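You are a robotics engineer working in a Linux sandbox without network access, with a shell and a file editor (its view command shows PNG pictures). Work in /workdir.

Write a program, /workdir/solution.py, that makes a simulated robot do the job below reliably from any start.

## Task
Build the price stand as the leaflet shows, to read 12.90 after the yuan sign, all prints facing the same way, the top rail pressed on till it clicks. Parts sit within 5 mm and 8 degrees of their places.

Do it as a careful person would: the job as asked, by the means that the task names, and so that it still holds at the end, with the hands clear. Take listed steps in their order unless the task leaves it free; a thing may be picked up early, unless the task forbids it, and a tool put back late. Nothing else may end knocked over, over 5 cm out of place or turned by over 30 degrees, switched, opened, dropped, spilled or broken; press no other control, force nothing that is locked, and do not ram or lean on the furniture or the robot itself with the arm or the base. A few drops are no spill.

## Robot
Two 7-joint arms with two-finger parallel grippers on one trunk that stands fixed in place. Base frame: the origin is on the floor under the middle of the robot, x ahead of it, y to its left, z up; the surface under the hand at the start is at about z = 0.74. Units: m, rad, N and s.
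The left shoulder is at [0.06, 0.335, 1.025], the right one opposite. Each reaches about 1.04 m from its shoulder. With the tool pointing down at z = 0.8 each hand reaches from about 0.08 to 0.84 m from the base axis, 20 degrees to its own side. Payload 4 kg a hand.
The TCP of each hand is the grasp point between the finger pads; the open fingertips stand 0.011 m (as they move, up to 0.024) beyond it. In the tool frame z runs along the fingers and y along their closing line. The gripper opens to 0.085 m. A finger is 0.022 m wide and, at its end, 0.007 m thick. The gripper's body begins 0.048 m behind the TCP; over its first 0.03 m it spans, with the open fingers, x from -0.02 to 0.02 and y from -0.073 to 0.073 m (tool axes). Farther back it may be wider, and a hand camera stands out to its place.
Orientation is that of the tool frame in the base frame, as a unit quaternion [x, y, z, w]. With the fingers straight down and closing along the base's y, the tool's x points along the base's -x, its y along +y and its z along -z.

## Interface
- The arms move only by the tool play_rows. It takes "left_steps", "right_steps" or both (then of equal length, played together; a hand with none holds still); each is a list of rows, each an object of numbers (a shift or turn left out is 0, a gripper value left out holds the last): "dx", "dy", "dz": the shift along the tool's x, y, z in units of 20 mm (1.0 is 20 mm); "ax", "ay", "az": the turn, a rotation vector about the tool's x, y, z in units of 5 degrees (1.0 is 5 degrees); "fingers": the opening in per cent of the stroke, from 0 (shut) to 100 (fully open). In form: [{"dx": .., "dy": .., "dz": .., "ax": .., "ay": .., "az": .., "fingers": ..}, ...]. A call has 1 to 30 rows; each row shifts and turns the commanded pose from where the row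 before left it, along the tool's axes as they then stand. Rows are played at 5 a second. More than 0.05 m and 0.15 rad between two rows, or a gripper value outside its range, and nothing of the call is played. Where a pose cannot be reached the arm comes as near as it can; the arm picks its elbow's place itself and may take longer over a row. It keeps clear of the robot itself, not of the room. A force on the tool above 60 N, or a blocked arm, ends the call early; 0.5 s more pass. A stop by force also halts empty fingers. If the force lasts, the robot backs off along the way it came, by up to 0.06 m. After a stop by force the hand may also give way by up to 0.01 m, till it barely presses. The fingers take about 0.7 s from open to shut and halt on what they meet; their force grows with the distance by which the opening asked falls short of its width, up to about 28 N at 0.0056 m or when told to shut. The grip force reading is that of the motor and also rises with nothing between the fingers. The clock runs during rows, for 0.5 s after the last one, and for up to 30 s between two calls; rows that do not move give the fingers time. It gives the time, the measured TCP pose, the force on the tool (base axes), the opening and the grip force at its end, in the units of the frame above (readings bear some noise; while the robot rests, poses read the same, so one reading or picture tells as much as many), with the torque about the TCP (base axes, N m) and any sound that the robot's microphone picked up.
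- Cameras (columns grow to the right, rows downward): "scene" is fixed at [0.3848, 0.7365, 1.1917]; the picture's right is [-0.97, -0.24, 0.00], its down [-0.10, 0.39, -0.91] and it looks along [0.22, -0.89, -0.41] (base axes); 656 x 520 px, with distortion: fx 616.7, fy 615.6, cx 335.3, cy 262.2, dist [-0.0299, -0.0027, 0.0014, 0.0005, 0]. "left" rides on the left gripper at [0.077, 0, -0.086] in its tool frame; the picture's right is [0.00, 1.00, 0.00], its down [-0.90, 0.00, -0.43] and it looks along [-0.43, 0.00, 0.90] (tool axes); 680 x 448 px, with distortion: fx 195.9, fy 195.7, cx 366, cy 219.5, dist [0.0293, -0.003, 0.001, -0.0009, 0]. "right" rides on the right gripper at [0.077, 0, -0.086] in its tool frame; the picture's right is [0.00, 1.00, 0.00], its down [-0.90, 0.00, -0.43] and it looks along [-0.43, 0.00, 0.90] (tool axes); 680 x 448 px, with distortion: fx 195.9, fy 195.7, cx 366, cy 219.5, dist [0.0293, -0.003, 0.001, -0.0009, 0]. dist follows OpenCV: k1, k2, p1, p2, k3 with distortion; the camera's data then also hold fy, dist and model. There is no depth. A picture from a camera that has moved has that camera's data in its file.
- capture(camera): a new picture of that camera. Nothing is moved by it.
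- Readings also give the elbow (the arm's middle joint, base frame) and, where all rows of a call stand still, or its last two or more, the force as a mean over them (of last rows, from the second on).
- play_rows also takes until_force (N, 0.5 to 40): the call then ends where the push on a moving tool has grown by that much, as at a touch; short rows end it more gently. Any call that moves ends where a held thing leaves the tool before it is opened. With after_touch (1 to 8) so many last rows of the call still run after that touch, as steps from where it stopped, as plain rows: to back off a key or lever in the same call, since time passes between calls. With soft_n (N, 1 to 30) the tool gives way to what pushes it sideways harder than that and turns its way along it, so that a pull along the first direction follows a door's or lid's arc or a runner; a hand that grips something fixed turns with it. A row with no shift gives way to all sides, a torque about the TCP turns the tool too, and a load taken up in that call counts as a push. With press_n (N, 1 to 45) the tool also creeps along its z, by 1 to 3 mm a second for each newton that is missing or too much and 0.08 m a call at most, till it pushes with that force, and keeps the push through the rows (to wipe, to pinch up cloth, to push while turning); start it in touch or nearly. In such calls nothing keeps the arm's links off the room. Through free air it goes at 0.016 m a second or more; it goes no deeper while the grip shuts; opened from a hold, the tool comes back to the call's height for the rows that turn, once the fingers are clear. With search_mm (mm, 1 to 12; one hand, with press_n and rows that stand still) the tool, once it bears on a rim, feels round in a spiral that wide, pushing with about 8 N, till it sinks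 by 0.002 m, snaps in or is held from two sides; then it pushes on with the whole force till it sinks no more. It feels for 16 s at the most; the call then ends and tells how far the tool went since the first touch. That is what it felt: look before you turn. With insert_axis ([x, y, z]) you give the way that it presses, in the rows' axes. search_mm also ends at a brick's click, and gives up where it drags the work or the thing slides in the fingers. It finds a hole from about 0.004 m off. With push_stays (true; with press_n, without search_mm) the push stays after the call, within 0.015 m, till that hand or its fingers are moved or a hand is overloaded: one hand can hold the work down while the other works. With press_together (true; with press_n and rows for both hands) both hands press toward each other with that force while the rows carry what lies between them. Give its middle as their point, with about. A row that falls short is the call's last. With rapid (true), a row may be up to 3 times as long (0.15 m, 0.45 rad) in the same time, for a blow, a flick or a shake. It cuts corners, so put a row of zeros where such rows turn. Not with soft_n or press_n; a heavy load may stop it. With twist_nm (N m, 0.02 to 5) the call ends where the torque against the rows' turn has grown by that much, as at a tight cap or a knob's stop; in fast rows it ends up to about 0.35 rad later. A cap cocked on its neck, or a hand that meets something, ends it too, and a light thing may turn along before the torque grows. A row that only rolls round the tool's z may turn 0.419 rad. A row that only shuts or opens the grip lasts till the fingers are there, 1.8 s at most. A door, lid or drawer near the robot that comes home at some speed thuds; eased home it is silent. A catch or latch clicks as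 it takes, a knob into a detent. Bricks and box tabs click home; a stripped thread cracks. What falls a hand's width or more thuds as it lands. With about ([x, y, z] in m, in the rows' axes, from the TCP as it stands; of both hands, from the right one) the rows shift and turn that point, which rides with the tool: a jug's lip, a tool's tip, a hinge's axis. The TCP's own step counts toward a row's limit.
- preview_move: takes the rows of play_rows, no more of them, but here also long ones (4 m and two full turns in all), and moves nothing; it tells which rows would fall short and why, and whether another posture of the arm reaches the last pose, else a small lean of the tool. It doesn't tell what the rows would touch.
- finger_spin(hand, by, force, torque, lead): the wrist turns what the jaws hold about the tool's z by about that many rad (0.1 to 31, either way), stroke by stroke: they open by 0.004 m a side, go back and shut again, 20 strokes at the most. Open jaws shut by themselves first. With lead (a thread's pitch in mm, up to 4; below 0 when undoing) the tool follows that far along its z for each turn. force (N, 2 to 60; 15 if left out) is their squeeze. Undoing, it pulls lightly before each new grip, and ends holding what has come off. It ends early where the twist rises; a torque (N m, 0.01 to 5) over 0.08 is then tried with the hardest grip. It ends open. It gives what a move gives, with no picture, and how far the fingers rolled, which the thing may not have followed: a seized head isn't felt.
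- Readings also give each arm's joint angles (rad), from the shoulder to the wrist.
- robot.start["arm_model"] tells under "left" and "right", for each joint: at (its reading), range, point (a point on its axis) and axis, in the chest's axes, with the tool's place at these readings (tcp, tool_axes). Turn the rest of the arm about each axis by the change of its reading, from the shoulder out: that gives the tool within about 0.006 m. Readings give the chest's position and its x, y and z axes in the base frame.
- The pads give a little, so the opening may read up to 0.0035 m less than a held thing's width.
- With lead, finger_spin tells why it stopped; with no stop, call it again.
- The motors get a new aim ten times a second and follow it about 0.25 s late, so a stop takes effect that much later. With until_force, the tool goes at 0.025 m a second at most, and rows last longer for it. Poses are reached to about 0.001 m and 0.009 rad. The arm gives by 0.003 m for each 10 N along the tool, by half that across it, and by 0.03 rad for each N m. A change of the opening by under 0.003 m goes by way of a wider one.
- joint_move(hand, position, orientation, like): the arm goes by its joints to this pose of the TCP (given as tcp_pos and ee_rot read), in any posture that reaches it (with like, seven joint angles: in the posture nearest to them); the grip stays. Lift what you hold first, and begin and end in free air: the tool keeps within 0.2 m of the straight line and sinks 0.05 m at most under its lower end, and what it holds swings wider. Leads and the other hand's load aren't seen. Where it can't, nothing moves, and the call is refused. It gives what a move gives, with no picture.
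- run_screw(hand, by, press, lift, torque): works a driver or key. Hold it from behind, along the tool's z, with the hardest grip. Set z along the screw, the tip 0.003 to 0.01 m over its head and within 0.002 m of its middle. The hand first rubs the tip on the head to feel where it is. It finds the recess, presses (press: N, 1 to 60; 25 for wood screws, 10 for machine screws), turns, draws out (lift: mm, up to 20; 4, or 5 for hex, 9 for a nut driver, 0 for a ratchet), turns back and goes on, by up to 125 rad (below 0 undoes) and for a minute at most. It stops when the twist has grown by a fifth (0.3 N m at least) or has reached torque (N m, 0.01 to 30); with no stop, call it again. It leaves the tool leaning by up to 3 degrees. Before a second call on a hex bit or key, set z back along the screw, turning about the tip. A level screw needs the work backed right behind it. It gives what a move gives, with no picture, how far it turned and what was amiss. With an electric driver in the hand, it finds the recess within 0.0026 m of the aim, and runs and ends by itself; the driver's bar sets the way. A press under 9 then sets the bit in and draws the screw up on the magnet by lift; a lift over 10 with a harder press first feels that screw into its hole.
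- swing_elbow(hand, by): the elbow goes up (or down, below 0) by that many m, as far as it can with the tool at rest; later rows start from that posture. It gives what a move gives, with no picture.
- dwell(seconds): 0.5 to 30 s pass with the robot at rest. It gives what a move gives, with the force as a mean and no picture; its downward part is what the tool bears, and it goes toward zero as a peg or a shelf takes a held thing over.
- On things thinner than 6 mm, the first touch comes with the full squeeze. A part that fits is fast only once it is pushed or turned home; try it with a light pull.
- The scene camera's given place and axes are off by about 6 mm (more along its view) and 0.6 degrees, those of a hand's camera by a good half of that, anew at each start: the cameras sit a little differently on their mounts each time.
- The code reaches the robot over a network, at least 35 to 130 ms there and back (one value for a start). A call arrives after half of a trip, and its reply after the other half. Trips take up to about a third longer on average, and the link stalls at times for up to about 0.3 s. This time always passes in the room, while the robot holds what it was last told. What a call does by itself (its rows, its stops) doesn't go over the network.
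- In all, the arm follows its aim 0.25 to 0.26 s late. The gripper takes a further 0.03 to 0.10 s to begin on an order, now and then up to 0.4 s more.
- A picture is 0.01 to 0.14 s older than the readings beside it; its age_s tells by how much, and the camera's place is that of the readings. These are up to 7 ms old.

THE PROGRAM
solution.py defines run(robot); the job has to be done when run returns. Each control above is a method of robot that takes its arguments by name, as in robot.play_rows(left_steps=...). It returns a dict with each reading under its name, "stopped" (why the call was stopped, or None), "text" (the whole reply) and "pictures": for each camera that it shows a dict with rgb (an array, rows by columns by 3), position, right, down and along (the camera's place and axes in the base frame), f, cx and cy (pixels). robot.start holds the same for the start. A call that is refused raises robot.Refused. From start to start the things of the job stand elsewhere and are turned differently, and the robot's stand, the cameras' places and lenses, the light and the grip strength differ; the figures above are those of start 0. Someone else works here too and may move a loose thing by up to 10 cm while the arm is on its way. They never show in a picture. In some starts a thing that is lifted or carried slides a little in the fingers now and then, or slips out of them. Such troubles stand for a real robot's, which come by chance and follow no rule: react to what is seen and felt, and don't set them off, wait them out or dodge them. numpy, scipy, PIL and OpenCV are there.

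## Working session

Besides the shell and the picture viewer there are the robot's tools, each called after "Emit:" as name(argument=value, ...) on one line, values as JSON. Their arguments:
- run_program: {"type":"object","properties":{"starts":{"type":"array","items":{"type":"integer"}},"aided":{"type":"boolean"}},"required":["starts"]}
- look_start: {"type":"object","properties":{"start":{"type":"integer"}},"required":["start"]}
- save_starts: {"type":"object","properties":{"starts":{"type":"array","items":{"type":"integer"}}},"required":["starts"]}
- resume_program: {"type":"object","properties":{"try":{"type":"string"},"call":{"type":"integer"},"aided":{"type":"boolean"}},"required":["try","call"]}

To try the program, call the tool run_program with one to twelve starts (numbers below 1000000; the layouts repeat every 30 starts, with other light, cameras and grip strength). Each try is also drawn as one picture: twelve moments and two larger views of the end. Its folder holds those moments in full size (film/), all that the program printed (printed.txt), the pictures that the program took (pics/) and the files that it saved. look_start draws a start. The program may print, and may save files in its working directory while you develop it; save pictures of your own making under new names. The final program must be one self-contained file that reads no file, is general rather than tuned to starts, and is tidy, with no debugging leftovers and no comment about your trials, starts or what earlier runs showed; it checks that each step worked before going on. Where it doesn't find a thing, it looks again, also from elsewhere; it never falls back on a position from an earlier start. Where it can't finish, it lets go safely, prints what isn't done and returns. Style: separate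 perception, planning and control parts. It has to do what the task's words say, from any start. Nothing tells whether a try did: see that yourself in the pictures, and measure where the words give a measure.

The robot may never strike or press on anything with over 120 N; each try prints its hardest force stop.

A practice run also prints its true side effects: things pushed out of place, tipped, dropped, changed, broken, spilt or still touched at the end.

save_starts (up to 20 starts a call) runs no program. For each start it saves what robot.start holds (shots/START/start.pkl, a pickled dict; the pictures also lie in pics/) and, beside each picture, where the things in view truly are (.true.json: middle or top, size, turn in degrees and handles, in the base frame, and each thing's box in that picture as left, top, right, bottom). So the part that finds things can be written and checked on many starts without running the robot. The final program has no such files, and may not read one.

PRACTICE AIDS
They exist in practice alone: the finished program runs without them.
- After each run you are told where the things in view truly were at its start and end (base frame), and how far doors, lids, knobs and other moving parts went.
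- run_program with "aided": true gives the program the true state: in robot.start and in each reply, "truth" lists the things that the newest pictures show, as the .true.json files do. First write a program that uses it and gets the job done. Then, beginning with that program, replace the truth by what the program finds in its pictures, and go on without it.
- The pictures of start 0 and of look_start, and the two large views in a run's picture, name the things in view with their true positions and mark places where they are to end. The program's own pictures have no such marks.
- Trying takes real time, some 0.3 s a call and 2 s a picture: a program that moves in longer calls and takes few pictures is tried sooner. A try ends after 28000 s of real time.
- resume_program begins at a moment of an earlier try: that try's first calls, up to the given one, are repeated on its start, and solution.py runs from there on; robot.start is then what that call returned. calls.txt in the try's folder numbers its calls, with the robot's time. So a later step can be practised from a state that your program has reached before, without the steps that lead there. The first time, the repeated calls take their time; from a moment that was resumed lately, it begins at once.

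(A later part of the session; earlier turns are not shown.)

```bash
cd /workdir && cat src/4_planning*
```

```text
# ======================================================================================
# Planning
#
# Chooses grips, viewpoints, routes and free places from the scene alone; moves nothing.
# ======================================================================================

SHOULDER = np.array([0.06, 0.335, 1.025])
UPPER_ARM, FOREARM, WRIST_TO_TCP = 0.4208, 0.3143, 0.3095
APPROACH = 40 * MM  # from how far back a hand comes in to a grip
HOVER = 15 * MM  # how high a part first hangs over the mouth of its seat


def posture(side, poses):
    """For tool poses with the elbow up: the wrist's distance, its bend and its roll."""
    wrist = poses[..., :3, 3] - WRIST_TO_TCP * poses[..., :3, 2] - SHOULDER * [1, SIDE[side], 1]
    distance = norm(wrist, axis=-1)
    ahead, hinge = unit(wrist), unit(np.cross(Z, wrist))
    along = np.minimum((UPPER_ARM**2 - FOREARM**2 + distance**2) / (2 * distance), UPPER_ARM)
    rise = np.sqrt(UPPER_ARM**2 - along**2)[..., None] * np.cross(ahead, hinge)
    forearm = unit(wrist - along[..., None] * ahead - rise)
    axis = np.cross(forearm, poses[..., :3, 2])
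    bend = np.arctan2(norm(axis, axis=-1), dot(forearm, poses[..., :3, 2]))
    bend = np.where(dot(unit(axis), hinge) > -0.2, bend, -bend)
    roll = np.arctan2(-SIDE[side] * dot(axis, poses[..., :3, 0]), -dot(axis, poses[..., :3, 1]))
    return distance, np.degrees(bend), np.degrees(roll)


def strain(side, poses):
    """A cost for tool poses that grows toward the arm's limits and is infinite beyond."""
    distance, bend, roll = posture(side, np.asarray(poses))
    shares = np.array(
        [
            (distance - 0.68) / 0.047,
            (0.36 - distance) / 0.06,
            (bend - 100) / 13,
            (45 - bend) / 20,
            (abs(roll) - 125) / 35,
        ]
    ).clip(0)
    return np.where(shares.max(0) > 1, np.inf, (shares**2).sum(0))


def coordinates(poses):
    """Tool poses as place, lean from straight down (2 numbers) and yaw."""
    z = poses[..., :3, 2]
    lean = unit(np.cross(-Z, z)) * np.arccos(np.clip(-z[..., 2:], -1, 1))
    upright = Rotation.from_rotvec(-lean).as_matrix() @ poses[..., :3, :3]
    yaw = np.arctan2(-upright[..., 1, :1], -upright[..., 0, :1])
    return np.concatenate([poses[..., :3, 3], lean[..., :2], yaw], -1)


def poses_at(values):
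    """The inverse of coordinates, for rows of them."""
    lean = Rotation.from_rotvec(np.pad(values[:, 3:5], [(0, 0), (0, 1)]))
    turns = lean * Rotation.from_rotvec(values[:, 5:] * Z) * Rotation.from_rotvec(np.pi * Y)
    poses = np.tile(EYE, (len(values), 1, 1))
    poses[:, :3, :3], poses[:, :3, 3] = turns.as_matrix(), values[:, :3]
    return poses


def attitudes(leans):
    """Tool poses at the origin, with these leans toward all sides and with all yaws."""
    rounds = range(0, 360, 30)
    rows = [
        (0, 0, 0, *lean * compass(way)[:2], yaw)
        for lean in leans
        for way in (rounds if lean else [0])
        for yaw in rounds
    ]
    return poses_at(np.radians(rows))


def lean_of(pose):
    return np.degrees(np.arccos(np.clip(-pose[..., 2, 2], -1, 1)))


def other_side(side):
    return "right" if side == "left" else "left"


def hand_bodies(hand, pose):
    """The bodies that move with a hand, were it at this pose."""
    bodies = [(hand_body(hand.opening), pose)]
    return bodies + [(KINDS[hand.load].body, pose @ inv(hand.grip.pose))] if hand.load else bodies


def room(bodies, others):
    """The least gap between two lists of bodies with their poses."""
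    return min((clearance(*a[:2], *b[:2]) for a in bodies for b in others), default=0.04)


def apart_from_other_hand(scene, hand, poses):
    other = scene.hands[other_side(hand.side)]
    bodies = hand_bodies(other, other.pose)
    return all(room(hand_bodies(hand, pose), bodies) > 0.025 for pose in poses)


class Relief:
    """The heights of all that stands on the table, widened by a margin."""

    CORNER, CELL, SIZE = np.array([0.0, -1.0]), 5 * MM, np.array([260, 400])

    def __init__(self, bodies, floor=TABLE):
        heights = np.full(self.SIZE[::-1], floor, np.float32)
        solids = [corners for body, pose, _ in bodies for corners in carry(pose, body.corners)]
        for corners in sorted(solids, key=lambda corners: corners[:, 2].max()):
            top = max(corners[:, 2].max(), floor)
            cv2.fillConvexPoly(heights, cv2.convexHull(self._cells(corners)), top)
        self.heights = cv2.dilate(heights, cv2.getStructuringElement(cv2.MORPH_ELLIPSE, (7, 7)))

    def _cells(self, points):
        cells = ((points[..., :2] - self.CORNER) / self.CELL).round().astype(np.int32)
        return cells.clip(0, self.SIZE - 1).astype(np.int32)

    def lowest(self, hand, poses):
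        """The heights below which the hand's TCP may not go at these poses."""
        heights = np.zeros(len(poses))
        for (body, pose), margin in zip(hand_bodies(hand, EYE), (12 * MM, 20 * MM)):
            points = carry(pose, spread(body.points, 450))
            offsets = points @ poses[:, :3, :3].transpose(0, 2, 1)
            cells = self._cells(offsets + poses[:, None, :3, 3])
            needed = self.heights[cells[..., 1], cells[..., 0]] - offsets[..., 2]
            heights = np.maximum(heights, needed.max(1) + margin)
        return heights


def arch(heights):
    """The lowest concave line over a row of heights."""
    corners = [0]
    while corners[-1] < len(heights) - 1:
        rest = heights[corners[-1] + 1 :] - heights[corners[-1]]
        corners.append(corners[-1] + 1 + (rest / np.arange(1, len(rest) + 1)).argmax())
    return np.interp(np.arange(len(heights)), corners, heights[corners])


def tracks(start, goal):
    """Ways between two coordinates: straight or bowed toward the robot, turning either way
    round, early, late or all along."""
    middle = (start[:3] + goal[:3]) / 2
    bows = [middle, middle - 0.12 * X, start[:3] - 0.15 * X, goal[:3] - 0.15 * X]
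    swing = (goal[5] - start[5] + np.pi) % (2 * np.pi) - np.pi
    for bow, yaw in itertools.product(bows, (swing, swing - np.copysign(2 * np.pi, swing))):
        change = np.r_[goal[3:5] - start[3:5], yaw]
        length = 2 * max(norm(bow - start[:3]), norm(goal[:3] - bow))
        angle = norm(change[:2]) + abs(yaw)
        for begin, end in ((0, 1), (0, 0.6), (0.4, 1)):
            count = int(max(length / 0.018, angle / 0.068 / (end - begin))) + 2
            t = np.linspace(0, 1, count)[:, None]
            places = (1 - t) ** 2 * start[:3] + 2 * t * (1 - t) * bow + t**2 * goal[:3]
            yield np.c_[places, start[3:] + change * np.clip((t - begin) / (end - begin), 0, 1)]


def route(scene, hand, roll, goal, floor=TABLE):
    """A low, free way for a hand whose wrist has this roll, from over its place to over the
    goal, as a row of poses; None if there is none."""
    relief = Relief(scene.bodies(but=[hand.load]), floor)
    ends = np.array([hand.pose, goal])
    far, bends, _ = posture(hand.side, ends)
    options = []
    for track in tracks(*coordinates(ends)):
        poses = poses_at(track)
        heights = relief.lowest(hand, poses)
        heights[[0, -1]] = np.maximum(heights[[0, -1]], ends[:, 2, 3])
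        poses[:, 2, 3] = arch(heights)
        distance, bend, rolls = posture(hand.side, poses)
        rolls = np.unwrap(rolls, period=360)
        rolls += 360 * round((roll - rolls[0]) / 360)
        if (
            0.29 < distance.min() <= distance.max() < max(0.732, far.max() + MM)
            and min(20, bends.min() - 1) < bend.min() <= bend.max() < max(115, bends.max() + 1)
            and abs(rolls).max() < max(168, abs(rolls[0]) + 2)
        ):
            options.append((len(poses) / 10 + 30 * poses[:, 2, 3].mean(), poses))
    options.sort(key=lambda option: option[0])
    for _, poses in options[:4]:
        if apart_from_other_hand(scene, hand, [*poses[:0:-3], goal]):
            return poses
    return None


def park_pose(side):
    return pointing_down((0.36, 0.33 * SIDE[side], 1.0), 90 * SIDE[side])


def survey_poses(side, second_round):
    """Where a hand goes to see its half of the table from several sides."""
    first = [(0.50, 0.20, 0.95, 15, 30), (0.63, 0.17, 0.95, 15, 20), (0.60, 0.12, 0.95, 90, 0)]
    first += [(0.52, 0.20, 0.95, 180, -10), (0.47, 0.08, 0.95, 90, -25)]
    second = [(0.40, 0.15, 0.97, 15, 25), (0.62, 0.28, 0.95, 60, 20), (0.40, 0.30, 0.97, 120, 0)]
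    way = SIDE[side]
    stops = second if second_round else first
    return [pointing_down((x, y * way, z), yaw * way, pitch) for x, y, z, yaw, pitch in stops]


def viewpoints(scene, hand, target, distance, merit, but=(), floor=TABLE):
    """Poses from which a hand's camera sees a point, the best first. merit rates them by the
    directions from the point to the camera, and by the poses themselves."""
    poses = attitudes((0, 20, 40, 55, 70))
    sight = unit(np.array([0, -0.25, 1]))
    poses[:, :3, 3] = target - poses[:, :3, :3] @ carry(MOUNT, distance * sight)
    ways = -(poses @ MOUNT)[:, :3, :3] @ sight
    roll = posture(hand.side, poses)[2] - posture(hand.side, hand.pose)[2]
    effort = abs(roll) / 200 + 2 * norm(poses[:, :3, 3] - hand.pose[:3, 3], axis=1)
    costs = strain(hand.side, poses) + effort + lean_of(poses) / 100 - merit(ways, poses)
    costs[Relief(scene.bodies(), floor).lowest(hand, poses) + 0.01 > poses[:, 2, 3]] = np.inf
    for body, pose, _ in scene.bodies(but=but):
        costs += 1.5 * (first_hit(body.planes_at(pose), target, ways) < distance)
    return [poses[k] for k in np.argsort(costs)[:12] if np.isfinite(costs[k])]


def fresh_angle(views, target):
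    """A merit for viewpoints: about half-way up, and across the views that there are."""
    taken = [unit(view.pose[:3, 3] - target) for view in views]

    def merit(ways, _):
        nearest = np.max([ways @ way for way in taken], axis=0, initial=0.5) if taken else 0
        return -6 * nearest - 12 * (ways[:, 2] - 0.75) ** 2

    return merit


def beside_stand(side, target):
    """A merit for viewpoints: low, on the hand's own side, and clear of the other's work."""

    def merit(ways, poses):
        out = np.minimum(*[norm((p[:, :3, 3] - target)[:, :2], axis=1) for p in (poses, poses @ MOUNT)])
        return 4 * ways[:, 1] * SIDE[side] - 12 * (ways[:, 2] - 0.5) ** 2 - 100 * (0.225 - out).clip(0)

    return merit


def seat_options(scene, side, name, grip):
    """The cost and the part's pose for each way to seat it with a grip, the best first."""
    kind, options = KINDS[name], []
    for twin in kind.twins:
        seat = scene.seat(name) @ twin
        tool = seat @ grip.pose
        cost = strain(side, [tool, shift(z=kind.depth + HOVER) @ tool]).max()
        if lean_of(tool) < 50 and np.isfinite(cost):
            options.append((cost, seat))
    return sorted(options, key=lambda option: option[0])


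def takeovers(name, grip):
    """The grips in which the other hand can take over a part held in this one, each with the
    turn of the part to which it refers."""
    kind, giver = KINDS[name], (hand_body(grip.width + 8 * MM), grip.pose)
    for twin, other in itertools.product(kind.twins, kind.grips):
        if lean_of(other.pose) < 1 and abs(dot((twin @ other.pose)[:3, 2], grip.pose[:3, 2])) < 0.5:
            if room([giver], [(hand_body(other.width + 16 * MM), twin @ other.pose)]) > 2 * MM:
                yield twin, other


@dataclass
class Grasp:
    side: str
    twin: np.ndarray
    grip: Grip
    opening: float


def grasps(scene, name, extra=lambda side, tool: 0.0):
    """Yields the free ways to take hold of a part, those that lead on best first."""
    kind, options = KINDS[name], []
    for side, twin, grip in itertools.product(SIDE, kind.twins, kind.grips):
        tool = scene.poses[name] @ twin @ grip.pose
        if lean_of(tool) > 55:
            continue
        cost = strain(side, [tool, shift(z=APPROACH) @ tool]).max() + grip.cost + extra(side, tool)
        cost += lean_of(tool) / 60 - 4 * SIDE[side] * (tool[1, 3] - scene.poses["foot"][1, 3])
        if name in SEATS:
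            seats = seat_options(scene, side, name, grip)
            roll = [posture(side, s @ grip.pose)[2] - posture(side, tool)[2] for _, s in seats]
            cost += min((c + abs(r) / 200 for (c, _), r in zip(seats, roll)), default=6.0)
        if np.isfinite(cost):
            options.append((cost, side, twin, grip, tool))
    others = scene.bodies(but=[name])
    for _, side, twin, grip, tool in sorted(options, key=lambda option: option[0]):
        leads_on = name not in SEATS or seat_options(scene, side, name, grip)
        if not leads_on and not any(takeovers(name, grip)):
            continue
        for spare in (20 * MM, 12 * MM, 7 * MM):
            body = hand_body(grip.width + spare)
            path = [(body, tool @ shift(z=-back)) for back in np.linspace(2 * MM, APPROACH, 4)]
            lowest = carry(path[0][1], body.corners)[..., 2].min()
            if lowest > TABLE - 2 * MM and room(path, others) > -0.5 * MM:
                yield Grasp(side, twin, grip, grip.width + spare)
                break


def meetings(scene, hand):
    """Yields poses for a hand at which the other can take its load over, with the grasp."""
    taker, options = other_side(hand.side), []
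    middle = carry(inv(hand.grip.pose), KINDS[hand.load].body.middle)
    spots = list(itertools.product((0.38, 0.46, 0.54, 0.62), (-0.2, -0.1, 0, 0.1, 0.2), (0.86, 0.92)))
    turns = attitudes((35, 45, 55)) @ shift(*-middle)
    poses = np.concatenate([shift(*spot) @ turns for spot in spots])
    for twin, grip in takeovers(hand.load, hand.grip):
        seats = seat_options(scene, taker, hand.load, grip)
        theirs = poses @ inv(hand.grip.pose) @ twin @ grip.pose
        width = SIDE[hand.side] * (theirs[:, 1, 2] - poses[:, 1, 2])
        costs = strain(hand.side, poses) + strain(taker, theirs) - 3 * width + 8 * poses[:, 2, 3]
        costs += strain(taker, theirs @ shift(z=-APPROACH)) + (seats[0][0] if seats else 9.0)
        costs += 2 * norm(poses[:, :3, 3] - hand.pose[:3, 3], axis=1)
        grasp = Grasp(taker, twin, grip, grip.width + 16 * MM)
        options += [(costs[k], poses[k], theirs[k], grasp) for k in np.argsort(costs)[:400]]
    relief = Relief(scene.bodies(but=[hand.load]))
    for cost, pose, theirs, grasp in sorted(options, key=lambda option: option[0]):
        pairs = ((hand, pose), (Hand(taker, theirs, grasp.opening), theirs))
        if np.isfinite(cost) and all(relief.lowest(h, p[None])[0] + 0.01 < p[2, 3] for h, p in pairs):
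            yield pose, grasp


def showings(scene, hand):
    """Yields poses at which a hand holds its load up toward the other hand's side."""
    spots = itertools.product((0.38, 0.46, 0.54, 0.62), (0.05, 0.12, 0.2), (0.9, 0.96))
    poses = np.concatenate([shift(x, y * SIDE[hand.side], z) @ attitudes((70,)) for x, y, z in spots])
    costs = strain(hand.side, poses) + 6 * SIDE[hand.side] * poses[:, 1, 2] + 8 * poses[:, 2, 3]
    costs += 3 * norm(poses[:, :3, 3] - hand.pose[:3, 3], axis=1)
    relief = Relief(scene.bodies(but=[hand.load]))
    for k in np.argsort(costs)[:200]:
        if np.isfinite(costs[k]) and relief.lowest(hand, poses[k : k + 1])[0] + 0.01 < poses[k, 2, 3]:
            yield poses[k]


def building_site(scene):
    """Where the foot is to stand: before the gap between the racks, within easy reach."""
    (left, bench), (right, _) = scene.fixtures["left rack"], scene.fixtures["right rack"]
    mouth = carry(bench, (left.low[0], (left.low[1] + right.high[1]) / 2, 0))
    return np.array([min(mouth[0] - 0.08, 0.47), mouth[1]])


def stand_zone(foot):
    """The room that the finished stand and the hands at work on it take up."""
    return Body([box(-120, 120, -70, 70, 0, 20), box(-160, 160, -55, 80, 60, 260)], 10 * MM), foot


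def free_places(scene, name, zones):
    """Yields upright poses on the open table for a part, the handiest first."""
    kind, now = KINDS[name], scene.poses[name]
    grid = itertools.product(np.arange(0.36, 0.6, 0.03), np.arange(-0.4, 0.45, 0.03), (-30, 0, 30))
    poses = [shift(x, y, TABLE) @ turn("z", heading(now[:3, 0]) + a) for x, y, a in grid]
    others = scene.bodies(but=[name]) + zones
    for pose in sorted(poses, key=lambda pose: sum(gap(now, pose) * np.array([1, 0.002]))):
        tool = pose @ kind.grips[0].pose
        if room([(kind.body, pose)], others) > 0.02 and room([(hand_body(0.05), tool)], others) > 0.02:
            yield pose
```

```bash
cd /workdir && cat src/5_control* src/6_job*
```

```text
# ======================================================================================
# Control
# ======================================================================================

ELBOW_UP = [0.0, 0.5, -0.3, 1.5, 0.15, 1.15, 1.5]
ROW_KEYS = ("dx", "dy", "dz", "ax", "ay", "az")
ROW_UNITS = np.repeat([0.02, np.radians(5)], 3)


class Setback(Exception):
    """A step didn't go as planned; the scene says how things stand now."""


class Rig:
    """The link to the robot, and both arms."""

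    def __init__(self, robot, scene):
        self.robot, self.scene, self.readings = robot, scene, robot.start
        self.snaps = 0
        self.last_seen = {}
        self.arms = {side: Arm(self, side) for side in SIDE}

    def call(self, control, **arguments):
        try:
            self.readings = getattr(self.robot, control)(**arguments)
        except self.robot.Refused as refusal:
            raise Setback(f"{control} was refused: {refusal}") from refusal
        heard = [line for line in self.readings["text"].splitlines() if line.startswith("heard")]
        self.snaps += any("snap" in line or "click" in line for line in heard)
        for arm in self.arms.values():
            arm.update()
        for arm in self.arms.values():
            arm.check_load()
        return self.readings["stopped"]

    def forget(self, name):
        """Notes that a part is no longer where it was."""
        self.last_seen[name] = self.scene.poses.pop(name)

    def look(self, *arms):
        """A new view from each of these arms' cameras."""
        views = []
        for arm in arms:
            picture = self.robot.capture(camera=arm.side)["pictures"][arm.side]
            left, _, right = np.linalg.svd(np.c_[picture["right"], picture["down"], picture["along"]])
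            tool = frame(left @ right, picture["position"]) @ inv(MOUNT)
            arm.offsets.append(tool[:3, 3] - arm.reading[:3, 3])
            arm.update()
            hands = {s: (hand_body(a.hand.opening), a.offset @ a.reading) for s, a in self.arms.items()}
            hands[arm.side] = hands[arm.side][0], tool
            views.append(View(arm.side, picture, hands, self.scene))
        return views


class Arm:
    """Moves one hand, and keeps the scene's record of it up to date."""

    def __init__(self, rig, side):
        self.rig, self.scene, self.side = rig, rig.scene, side
        self.offsets = []  # of the camera's given place from the pose that is read
        self.aim = self.reading  # the commanded pose, as it would be read
        self.hand = self.scene.hands[side] = Hand(side, self.reading, self.read("gripper_width"))

    def read(self, what):
        return self.rig.readings[f"{self.side}_{what}"]

    @property
    def other(self):
        return self.rig.arms[other_side(self.side)]

    @property
    def reading(self):
        return frame(Rotation.from_quat(self.read("ee_rot")).as_matrix(), self.read("tcp_pos"))

    @property
    def offset(self):
        return shift(*np.median(self.offsets, axis=0)) if self.offsets else EYE

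    @property
    def correction(self):
        return self.scene.errors[self.side, "arm"] @ self.offset

    @property
    def pose(self):
        return self.correction @ self.reading

    def update(self):
        hand = self.hand
        hand.pose, hand.opening = self.pose, self.read("gripper_width")
        if hand.load:
            self.scene.poses[hand.load] = hand.pose @ inv(hand.grip.pose)

    def check_load(self):
        name = self.hand.load
        if name and self.hand.opening < max(1.5 * MM, self.hand.grip.width - 7 * MM):
            self.hand.load, self.aim = None, self.reading
            self.rig.forget(name)
            raise Setback(f"the {name} left the fingers")

    def play(self, rows, **options):
        """Plays rows. Says whether they were stopped, which only a guard may do."""
        stopped = self.rig.call("play_rows", **{f"{self.side}_steps": rows}, **options)
        if stopped or "press_n" in options:
            self.aim = self.reading
        if stopped and not options:
            raise Setback(f"the {self.side} arm was stopped: {stopped}")
        return bool(stopped)

    def follow(self, poses, step=0.04, opening=None, **options):
        """Goes through poses in straight lines. Says whether a guard stopped it."""
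        rows, aims = [], [self.aim]
        for pose in poses:
            start, goal = aims[-1], inv(self.correction) @ pose
            whole = untwist(inv(start) @ goal)
            count = int(max(norm(whole[:3]) / step, norm(whole[3:]) / 0.145)) + 1
            for share in np.arange(1, count + 1) / count:
                aims.append(start @ twist(share * whole))
                rows.append(dict(zip(ROW_KEYS, (untwist(inv(aims[-2]) @ aims[-1]) / ROW_UNITS).tolist())))
        if opening is not None:
            rows[0]["fingers"] = min(100.0, 100 * opening / STROKE)
        size = 30 if options else 12
        for first in range(0, len(rows), size):
            self.aim = aims[min(first + size, len(rows))]
            if self.play(rows[first : first + size], **options):
                return True
            distance, angle = gap(self.reading, self.aim)
            if not options and (distance > 0.012 or angle > 4):
                self.aim = self.reading
                raise Setback(f"the {self.side} arm fell short")
            if not options and len(rows) > 4 and abs(self.read("elbow")[1]) > 0.44:
                self.rig.call("swing_elbow", hand=self.side, by=0.06)
        return False

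    def settle(self, goal):
        """Goes to a pose nearby as exactly as the arm can."""
        self.follow([goal], step=0.01)
        for _ in range(4):
            error = self.pose[:3, 3] - goal[:3, 3]
            if norm(error[:2]) < 0.6 * MM and abs(error[2]) < MM and gap(self.pose, goal)[1] < 0.4:
                break
            self.aim = self.reading
            self.follow([shift(z=2 * MM) @ goal, goal])

    def set_fingers(self, opening):
        self.play([{"fingers": min(100.0, 100 * opening / STROKE)}])

    def back_off(self, distance):
        self.aim = self.reading
        self.follow([self.pose @ shift(z=-distance)], step=0.015)

    def press(self, force, rows, **options):
        """Pushes straight down for the time of some rows."""
        down = (-self.pose[2, :3]).tolist()
        self.play([{}] * rows, press_n=force, insert_axis=down, **options)

    def plan(self, goal, opening=None):
        hand = replace(self.hand, opening=max(self.hand.opening, opening or 0))
        floor = TABLE if len(self.scene.poses) == len(KINDS) else TABLE + 0.1
        return route(self.scene, hand, np.degrees(self.read("joint angles")[6]), goal, floor)

    def go(self, goal, opening=None):
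        """Goes to a pose over whatever is in the way. Says whether there was a way."""
        poses = self.plan(goal, opening)
        if poses is None:
            return False
        if poses[0, 2, 3] > self.pose[2, 3] + 3 * MM:
            self.follow(poses[:1], step=0.025)
        self.follow([*poses[2:-1:2], poses[-1]], opening=opening)
        if poses[-1, 2, 3] > goal[2, 3] + MM:
            self.follow([goal], step=0.025)
        return True

    def go_first(self, choices, goal_of=lambda choice: (choice, None)):
        """Goes to the first of some choices to which there is a way, if need be after the
        other arm has made room. Gives that choice."""
        for choice in itertools.islice(choices, 8):
            if self.go(*goal_of(choice)) or (self.other.make_room() and self.go(*goal_of(choice))):
                return choice
        raise Setback(f"the {self.side} hand finds no way")

    def make_room(self):
        """Parks the hand if it is empty and not parked yet. Says whether it did."""
        goal = park_pose(self.side)
        return not self.hand.load and gap(self.pose, goal)[0] > 0.02 and self.go(goal)

    def reset(self):
        """Brings the arm to its park pose with the elbow up, whatever its posture."""
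        self.aim = self.reading
        if self.pose[2, 3] < 0.97:
            inward = shift(min(0, 0.6 - self.pose[0, 3]) / 3, 0, 0.98 - self.pose[2, 3])
            with suppress(Setback):
                self.follow([shift(z=0.03) @ self.pose, inward @ self.pose], step=0.02)
        goal = park_pose(self.side)
        turned = Rotation.from_matrix(goal[:3, :3]).as_quat().tolist()
        place = goal[:3, 3].tolist()
        self.rig.call("joint_move", hand=self.side, position=place, orientation=turned, like=ELBOW_UP)
        self.aim = self.reading

    def close_on(self, name, grasp):
        """Comes in to a grasp from just behind it, shuts the fingers and checks the width."""
        grip, part = grasp.grip, self.scene.poses[name] @ grasp.twin
        tool = part @ grip.pose
        on_edges = abs(grip.pose[1, 2]) > 0.9
        self.settle(tool @ shift(z=-30 * MM))
        if on_edges:
            touched = self.follow([tool @ shift(z=-3 * MM)], until_force=4)
            touched = touched or self.follow([tool @ shift(z=4 * MM)], step=MM, until_force=2.5)
        else:
            touched = self.follow([tool], step=0.005, until_force=5)
        if carry(inv(tool), self.pose[:3, 3])[2] < -4 * MM:
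            self.back_off(30 * MM)
            raise Setback(f"the fingers met something on the way to the {name}")
        if touched:
            self.back_off(finger_reach(grip.width) - finger_reach(grasp.opening) + 0.5 * MM)
        self.set_fingers(0)
        if not -3.5 * MM < self.hand.opening - grip.width < 2.5 * MM or self.hand.opening < 1.5 * MM:
            self.set_fingers(grasp.opening)
            self.back_off(30 * MM)
            raise Setback(f"the fingers didn't close on the {name} as they should")
        slide = carry(inv(tool), self.pose[:3, 3]) * [1, 0, 1]
        self.hand.load, self.hand.grip = name, replace(grip, pose=grip.pose @ shift(*slide))
        self.update()

    def let_go(self, spare=12 * MM):
        """Opens the fingers a little and draws them back."""
        self.hand.load = None
        self.set_fingers(self.hand.grip.width + spare)
        self.back_off(APPROACH)


# ======================================================================================
# The job
# ======================================================================================


class Builder:
    def __init__(self, robot):
        self.scene = Scene()
        self.rig = Rig(robot, self.scene)
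        self.arms = self.rig.arms
        self.oriented = set(KINDS)  # the parts of which it is known which way round they are
        self.clicked = False

    # ---- Looking ----

    def survey(self, second_round):
        """Views of the whole table by both hands, as far as they can get to their poses."""
        views = []
        for side, arm in self.arms.items():
            arm.other.make_room()
            for pose in survey_poses(side, second_round):
                with suppress(Setback):
                    if not arm.hand.load and arm.go(pose, STROKE):
                        views += self.rig.look(arm)
        return views

    def find_everything(self):
        views = []
        for second_round in (False, True):
            views += self.survey(second_round)
            missing = take_stock(self.scene, views)
            for arm in self.arms.values():
                arm.update()
            if not missing:
                return
        raise Setback(f"not found: {', '.join(missing)}")

    def look_round(self, target, distance, count, but=()):
        """Views of a point from several sides."""
        floor = TABLE if len(self.scene.poses) == len(KINDS) else TABLE + 0.1
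        arm = self.arms["left" if target[1] > building_site(self.scene)[1] else "right"]
        arm = arm.other if arm.hand.load else arm
        views = []
        for _ in range(count):
            merit = fresh_angle(views, target)
            poses = viewpoints(self.scene, arm.hand, target, distance, merit, but, floor)
            with suppress(Setback):
                arm.go_first(poses, lambda pose: (pose, STROKE))
                views += self.rig.look(arm)
        return views

    def find_again(self, name):
        """Looks for a part that fell or was moved: near its last place, then everywhere."""
        scene, kind, last = self.scene, KINDS[name], self.rig.last_seen[name]
        near = np.r_[carry(last, kind.body.middle)[:2], TABLE + 0.03]
        area = (near[0] - 0.3, near[0] + 0.3, near[1] - 0.3, near[1] + 0.3)
        usual = [last] + [scene.seat(name)] * (name in SEATS and "foot" in scene.poses)
        usual += [scene.fixtures[f"holder of {name}"][1]] if name in HOLDERS else []
        views, tried = [], []
        for attempt in range(3):
            views += self.survey(attempt == 2) if attempt else self.look_round(near, 0.27, 3)
            found = search(kind, views, scene.bodies(), TABLE_AREA if attempt else area, 4, name != "foot")
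            rated = [best_fit(scene, views, name, [guess], LOOSE) for guess in usual + found]
            for pose, share in sorted(rated, key=lambda pair: -pair[1])[:2]:
                middle = carry(pose, kind.body.middle)
                if share > 0.25 and all(norm(middle - other) > 0.01 for other in tried):
                    tried.append(middle)
                    if self.study(name, pose):
                        return
        raise Setback(f"the {name} isn't to be seen")

    def study(self, name, rough):
        """Looks closely at where a part seems to be. Says whether it is there."""
        scene, kind = self.scene, KINDS[name]
        middle = carry(rough, kind.body.middle)
        scene.poses[name] = rough
        views = self.look_round(middle, 0.14 + 0.7 * kind.body.radius, 3, but=[name])
        del scene.poses[name]
        area = np.repeat(middle[:2], 2) + [-0.08, 0.08, -0.08, 0.08]
        guesses = [rough] + search(kind, views, scene.bodies(), area, 3, name != "foot")
        loose = resting_slack(name, EYE) if name == "foot" else LOOSE
        pose, _ = best_fit(scene, views, name, guesses, loose)
        pose, lead = right_way_round(scene, views, name, pose, loose, upright=name == "foot")
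        if support(scene, views, name, pose) < 0.45:
            return False
        scene.poses[name] = self.rig.last_seen.get(name, pose)
        scene.move(name, pose)
        self.oriented.discard(name)
        if lead > 0.8:
            self.oriented.add(name)
        return True

    def confirm(self, views, name, loose):
        """Refits a part at rest; if it has moved, it counts as lost."""
        pose, share = best_fit(self.scene, views, name, [self.scene.poses[name]], loose)
        distance, angle = gap(pose, self.scene.poses[name])
        if share < SURE or distance > 5 * MM or angle > 6:
            self.rig.forget(name)
            raise Setback(f"the {name} isn't where it was")
        self.scene.move(name, pose)

    def watch_stand(self, arm):
        """Puts a hand where its camera sees the stand while the other works on it."""
        target = carry(self.scene.poses["foot"], (0, 0, 0.12))
        merit = beside_stand(arm.side, target)
        poses = viewpoints(self.scene, arm.hand, target, 0.32, merit, but=KINDS)
        camera = carry(inv(arm.pose @ MOUNT), target)
        if not (0.28 < norm(camera) < 0.36 and abs(camera[1] / camera[2] + 0.25) + abs(camera[0]) < 0.05):
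            arm.go_first(poses, lambda pose: (pose, STROKE))

    # ---- Handling ----

    def take_hold(self, name, extra=lambda side, tool: 0.0):
        """Grips a part at rest. Gives the arm that holds it."""
        scene = self.scene
        for grasp in itertools.islice(grasps(scene, name, extra), 6):
            arm = self.arms[grasp.side]
            start = scene.poses[name] @ grasp.twin @ grasp.grip.pose @ shift(z=-APPROACH)
            if name in SEATS and seat_options(scene, arm.side, name, grasp.grip):
                self.watch_stand(arm.other)
            if arm.go(start, grasp.opening) or (arm.other.make_room() and arm.go(start, grasp.opening)):
                break
        else:
            self.rig.forget(name)
            raise Setback(f"there is no free grip on the {name}")
        self.confirm(self.rig.look(arm), name, resting_slack(name, scene.poses[name]) * 0.3)
        try:
            arm.close_on(name, grasp)
        except Setback:
            self.rig.forget(name)
            raise
        return arm

    def pick_up(self, name):
        arm = self.take_hold(name)
        arm.follow([shift(z=30 * MM) @ arm.pose], step=0.008)
        measure_load(self.scene, self.rig.look(arm), arm.hand)
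        return arm

    def set_down(self, arm, zones):
        """Stands the held part on the open table."""
        name = arm.hand.load
        places = (place @ arm.hand.grip.pose for place in free_places(self.scene, name, zones))
        reachable = (tool for tool in places if np.isfinite(strain(arm.side, tool)))
        tool = arm.go_first(reachable, lambda tool: (shift(z=20 * MM) @ tool, None))
        arm.follow([shift(z=-4 * MM) @ tool], step=0.002, until_force=3)
        arm.let_go()

    def hand_over(self, giver):
        """Passes a part held by its edges to the other hand, which takes it by the top."""
        scene, name, taker = self.scene, giver.hand.load, giver.other
        taker.make_room()
        if name not in self.oriented:
            self.show(giver)
        _, grasp = giver.go_first(meetings(scene, giver.hand), lambda meeting: (meeting[0], None))
        for back in (0.08, APPROACH):
            start = scene.poses[name] @ grasp.twin @ grasp.grip.pose @ shift(z=-back)
            if back == APPROACH:
                taker.follow([start], step=0.015)
            elif not taker.go(start, grasp.opening):
                raise Setback("the hands can't meet")
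            measure_load(scene, self.rig.look(giver, taker), giver.hand)
        taker.close_on(name, grasp)
        giver.let_go(8 * MM)
        giver.back_off(30 * MM)
        giver.make_room()
        return taker

    def show(self, arm):
        """Shows the held part's hidden face to the other camera, to see which way up it is."""
        scene, name = self.scene, arm.hand.load
        arm.go_first(showings(scene, arm.hand))
        target, facing = carry(scene.poses[name], KINDS[name].body.middle), arm.pose[:3, 2]
        poses = viewpoints(scene, arm.other.hand, target, 0.19, lambda ways, _: 8 * ways @ facing, [name])
        arm.other.go_first(poses, lambda pose: (pose, STROKE))
        views = self.rig.look(arm, arm.other)
        measure_load(scene, views, arm.hand)
        pose, lead = right_way_round(scene, views, name, scene.poses[name], slack(1, 1, 1, 1, 1, 1))
        arm.hand.grip = replace(arm.hand.grip, pose=inv(pose) @ arm.pose)
        arm.update()
        self.oriented.add(name)
        arm.other.make_room()

    def insert(self, arm):
        """Brings the held part over its seat, lines it up by both cameras, and pushes it in."""
        scene, name = self.scene, arm.hand.load
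        kind, (taker, _) = KINDS[name], SEATS[name]
        self.watch_stand(arm.other)
        twins = [inv(scene.seat(name)) @ s for _, s in seat_options(scene, arm.side, name, arm.hand.grip)]

        def over(twin, height):
            return scene.seat(name) @ shift(z=kind.depth + height) @ twin @ arm.hand.grip.pose

        twin = arm.go_first(twins, lambda twin: (over(twin, HOVER + 5 * MM), None))
        for _ in range(4):
            views = self.rig.look(arm, arm.other)
            self.confirm(views, "foot", slack(2, 2, 0.5, 0.05, 0.05, 1))
            if taker != "foot":
                self.confirm(views, taker, slack(0.5, 0.5, 0.5, 0.5, 0.3, 1))
            measure_load(scene, views, arm.hand)
            goal = over(twin, 3 * MM)
            error = inv(goal @ inv(arm.hand.grip.pose)) @ scene.poses[name]
            if norm(error[:2, 3]) < 0.8 * MM and abs(error[2, 3]) < 2 * MM and gap(EYE, error)[1] < 1:
                break
            arm.settle(goal)
        snaps = self.rig.snaps
        arm.follow([over(twin, -5 * MM)], step=0.002, until_force=4)
        if arm.pose[2, 3] > over(twin, -3 * MM)[2, 3]:
            arm.press(kind.push, 5, search_mm=4)
        arm.press(kind.push, int(8 + 300 * kind.depth), soft_n=2)
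        self.clicked |= name == "top rail" and self.rig.snaps > snaps
        measure_load(scene, self.rig.look(arm, arm.other), arm.hand)
        if seat_error(scene, name, scene.poses[name])[0] > max(4 * MM, kind.depth - 8 * MM):
            arm.follow([shift(z=10 * MM) @ arm.pose], step=0.005)
            raise Setback(f"the {name} didn't go in")
        arm.let_go()
        self.confirm(self.rig.look(arm, arm.other), name, slack(1, 1, 3, 1, 1, 1))

    def tamp(self, name, force):
        """Presses a part that stands in its seat home with the shut fingertips."""
        top = carry(self.scene.poses[name], KINDS[name].body.high * Z) + finger_reach(0) * Z
        yaw = heading(self.scene.poses[name][:3, 0])
        tools = [(side, pointing_down(top, yaw + angle)) for side in SIDE for angle in (0, 180)]
        side, tool = min(tools, key=lambda pair: strain(*pair))
        arm, snaps = self.arms[side], self.rig.snaps
        self.watch_stand(arm.other)
        arm.go_first([shift(z=0.02) @ tool], lambda pose: (pose, 0.0))
        arm.settle(shift(z=4 * MM) @ tool)
        arm.follow([shift(z=-3 * MM) @ tool], step=0.002, until_force=3)
        arm.press(force, 15)
        self.clicked |= name == "top rail" and self.rig.snaps > snaps
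        self.scene.poses[name] = shift(z=arm.pose[2, 3] - tool[2, 3]) @ self.scene.poses[name]
        arm.back_off(APPROACH)
        self.confirm(self.rig.look(arm, arm.other), name, slack(1, 1, 3, 1, 1, 1))

    # ---- Steps ----

    def holder_of(self, name):
        return next((arm for arm in self.arms.values() if arm.hand.load == name), None)

    def place_foot(self):
        """Draws the foot to where both hands can build on it. Says whether it is there."""
        scene = self.scene
        foot = scene.poses["foot"]
        way = np.r_[building_site(scene) - carry(foot, (0, 12 * MM, 0))[:2], 0]
        way *= norm(way) > 0.03
        zones = [stand_zone(shift(*way) @ foot)]
        zones += [(FOOT.body, shift(*way * share) @ foot) for share in np.linspace(0, 1, 5)] * int(way.any())
        if self.holder_of("top rail") or room([(RAIL.body, scene.poses["top rail"])], zones) < 5 * MM:
            self.set_down(self.holder_of("top rail") or self.pick_up("top rail"), zones)
        elif way.any():
            arm = self.take_hold("foot", lambda _, tool: -2 * abs(tool[:3, 1] @ unit(way)))
            centred = np.array([np.clip(way[0], -abs(way[1]), abs(way[1])), way[1], 0])
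            start = arm.pose
            arm.follow([shift(*centred) @ start, shift(*way) @ start], step=0.005, until_force=28)
            arm.let_go(20 * MM)
            self.rig.last_seen["foot"] = scene.poses["foot"]
            if not self.study("foot", scene.poses["foot"]):
                raise Setback("the foot isn't where it was drawn to")
        else:
            return True
        return False

    def fit_part(self, name, attempt):
        """Takes a part one stage nearer to its seat. Says whether it is seated."""
        scene, arm = self.scene, self.holder_of(name)
        if arm is None:
            distance, angle = seat_error(scene, name, scene.poses[name])
            if distance < 2.5 * MM and angle < 4 and (name != "top rail" or self.clicked):
                return True
            if distance < max(KINDS[name].depth - 5 * MM, 5 * MM) and angle < 6:
                self.tamp(name, min(KINDS[name].push + 5 * attempt, 35))
                return False
            arm = self.pick_up(name)
        if not seat_options(scene, arm.side, name, arm.hand.grip):
            arm = self.hand_over(arm)
        self.insert(arm)
        return False

    def do_step(self, name):
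        """Works on one of the leaflet's steps until it is done."""
        reason = "too many tries"
        for attempt in range(12):
            try:
                for lost in [n for n in self.rig.last_seen if n not in self.scene.poses]:
                    self.find_again(lost)
                if self.place_foot() if name == "foot" else self.fit_part(name, attempt):
                    self.scene.seated.append(name)
                    return
            except Setback as setback:
                reason = setback
                self.recover(str(setback))
        raise Setback(f"{name}: {reason}")

    def recover(self, reason):
        self.rig.call("dwell", seconds=1)
        for arm in self.arms.values():
            arm.aim = arm.reading
            if f"{arm.side} arm" in reason and not arm.hand.load:
                arm.reset()

    def build(self):
        for arm in self.arms.values():
            arm.reset()
        self.find_everything()
        for name in ("foot", *SEATS):
            self.do_step(name)

    def stand_down(self):
        """Puts down what is still held and takes the hands away."""
        for arm in self.arms.values():
            with suppress(Setback):
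                if arm.hand.load:
                    self.set_down(arm, [])
            with suppress(Setback):
                arm.make_room()


def run(robot):
    builder = Builder(robot)
    try:
        builder.build()
        print("The price stand is built.")
    except Setback as setback:
        left = [name for name in ("foot", *SEATS) if name not in builder.scene.seated]
        print(f"Stopped ({setback}). Not done: {', '.join(left) or 'the last check'}.")
    finally:
        builder.stand_down()
```

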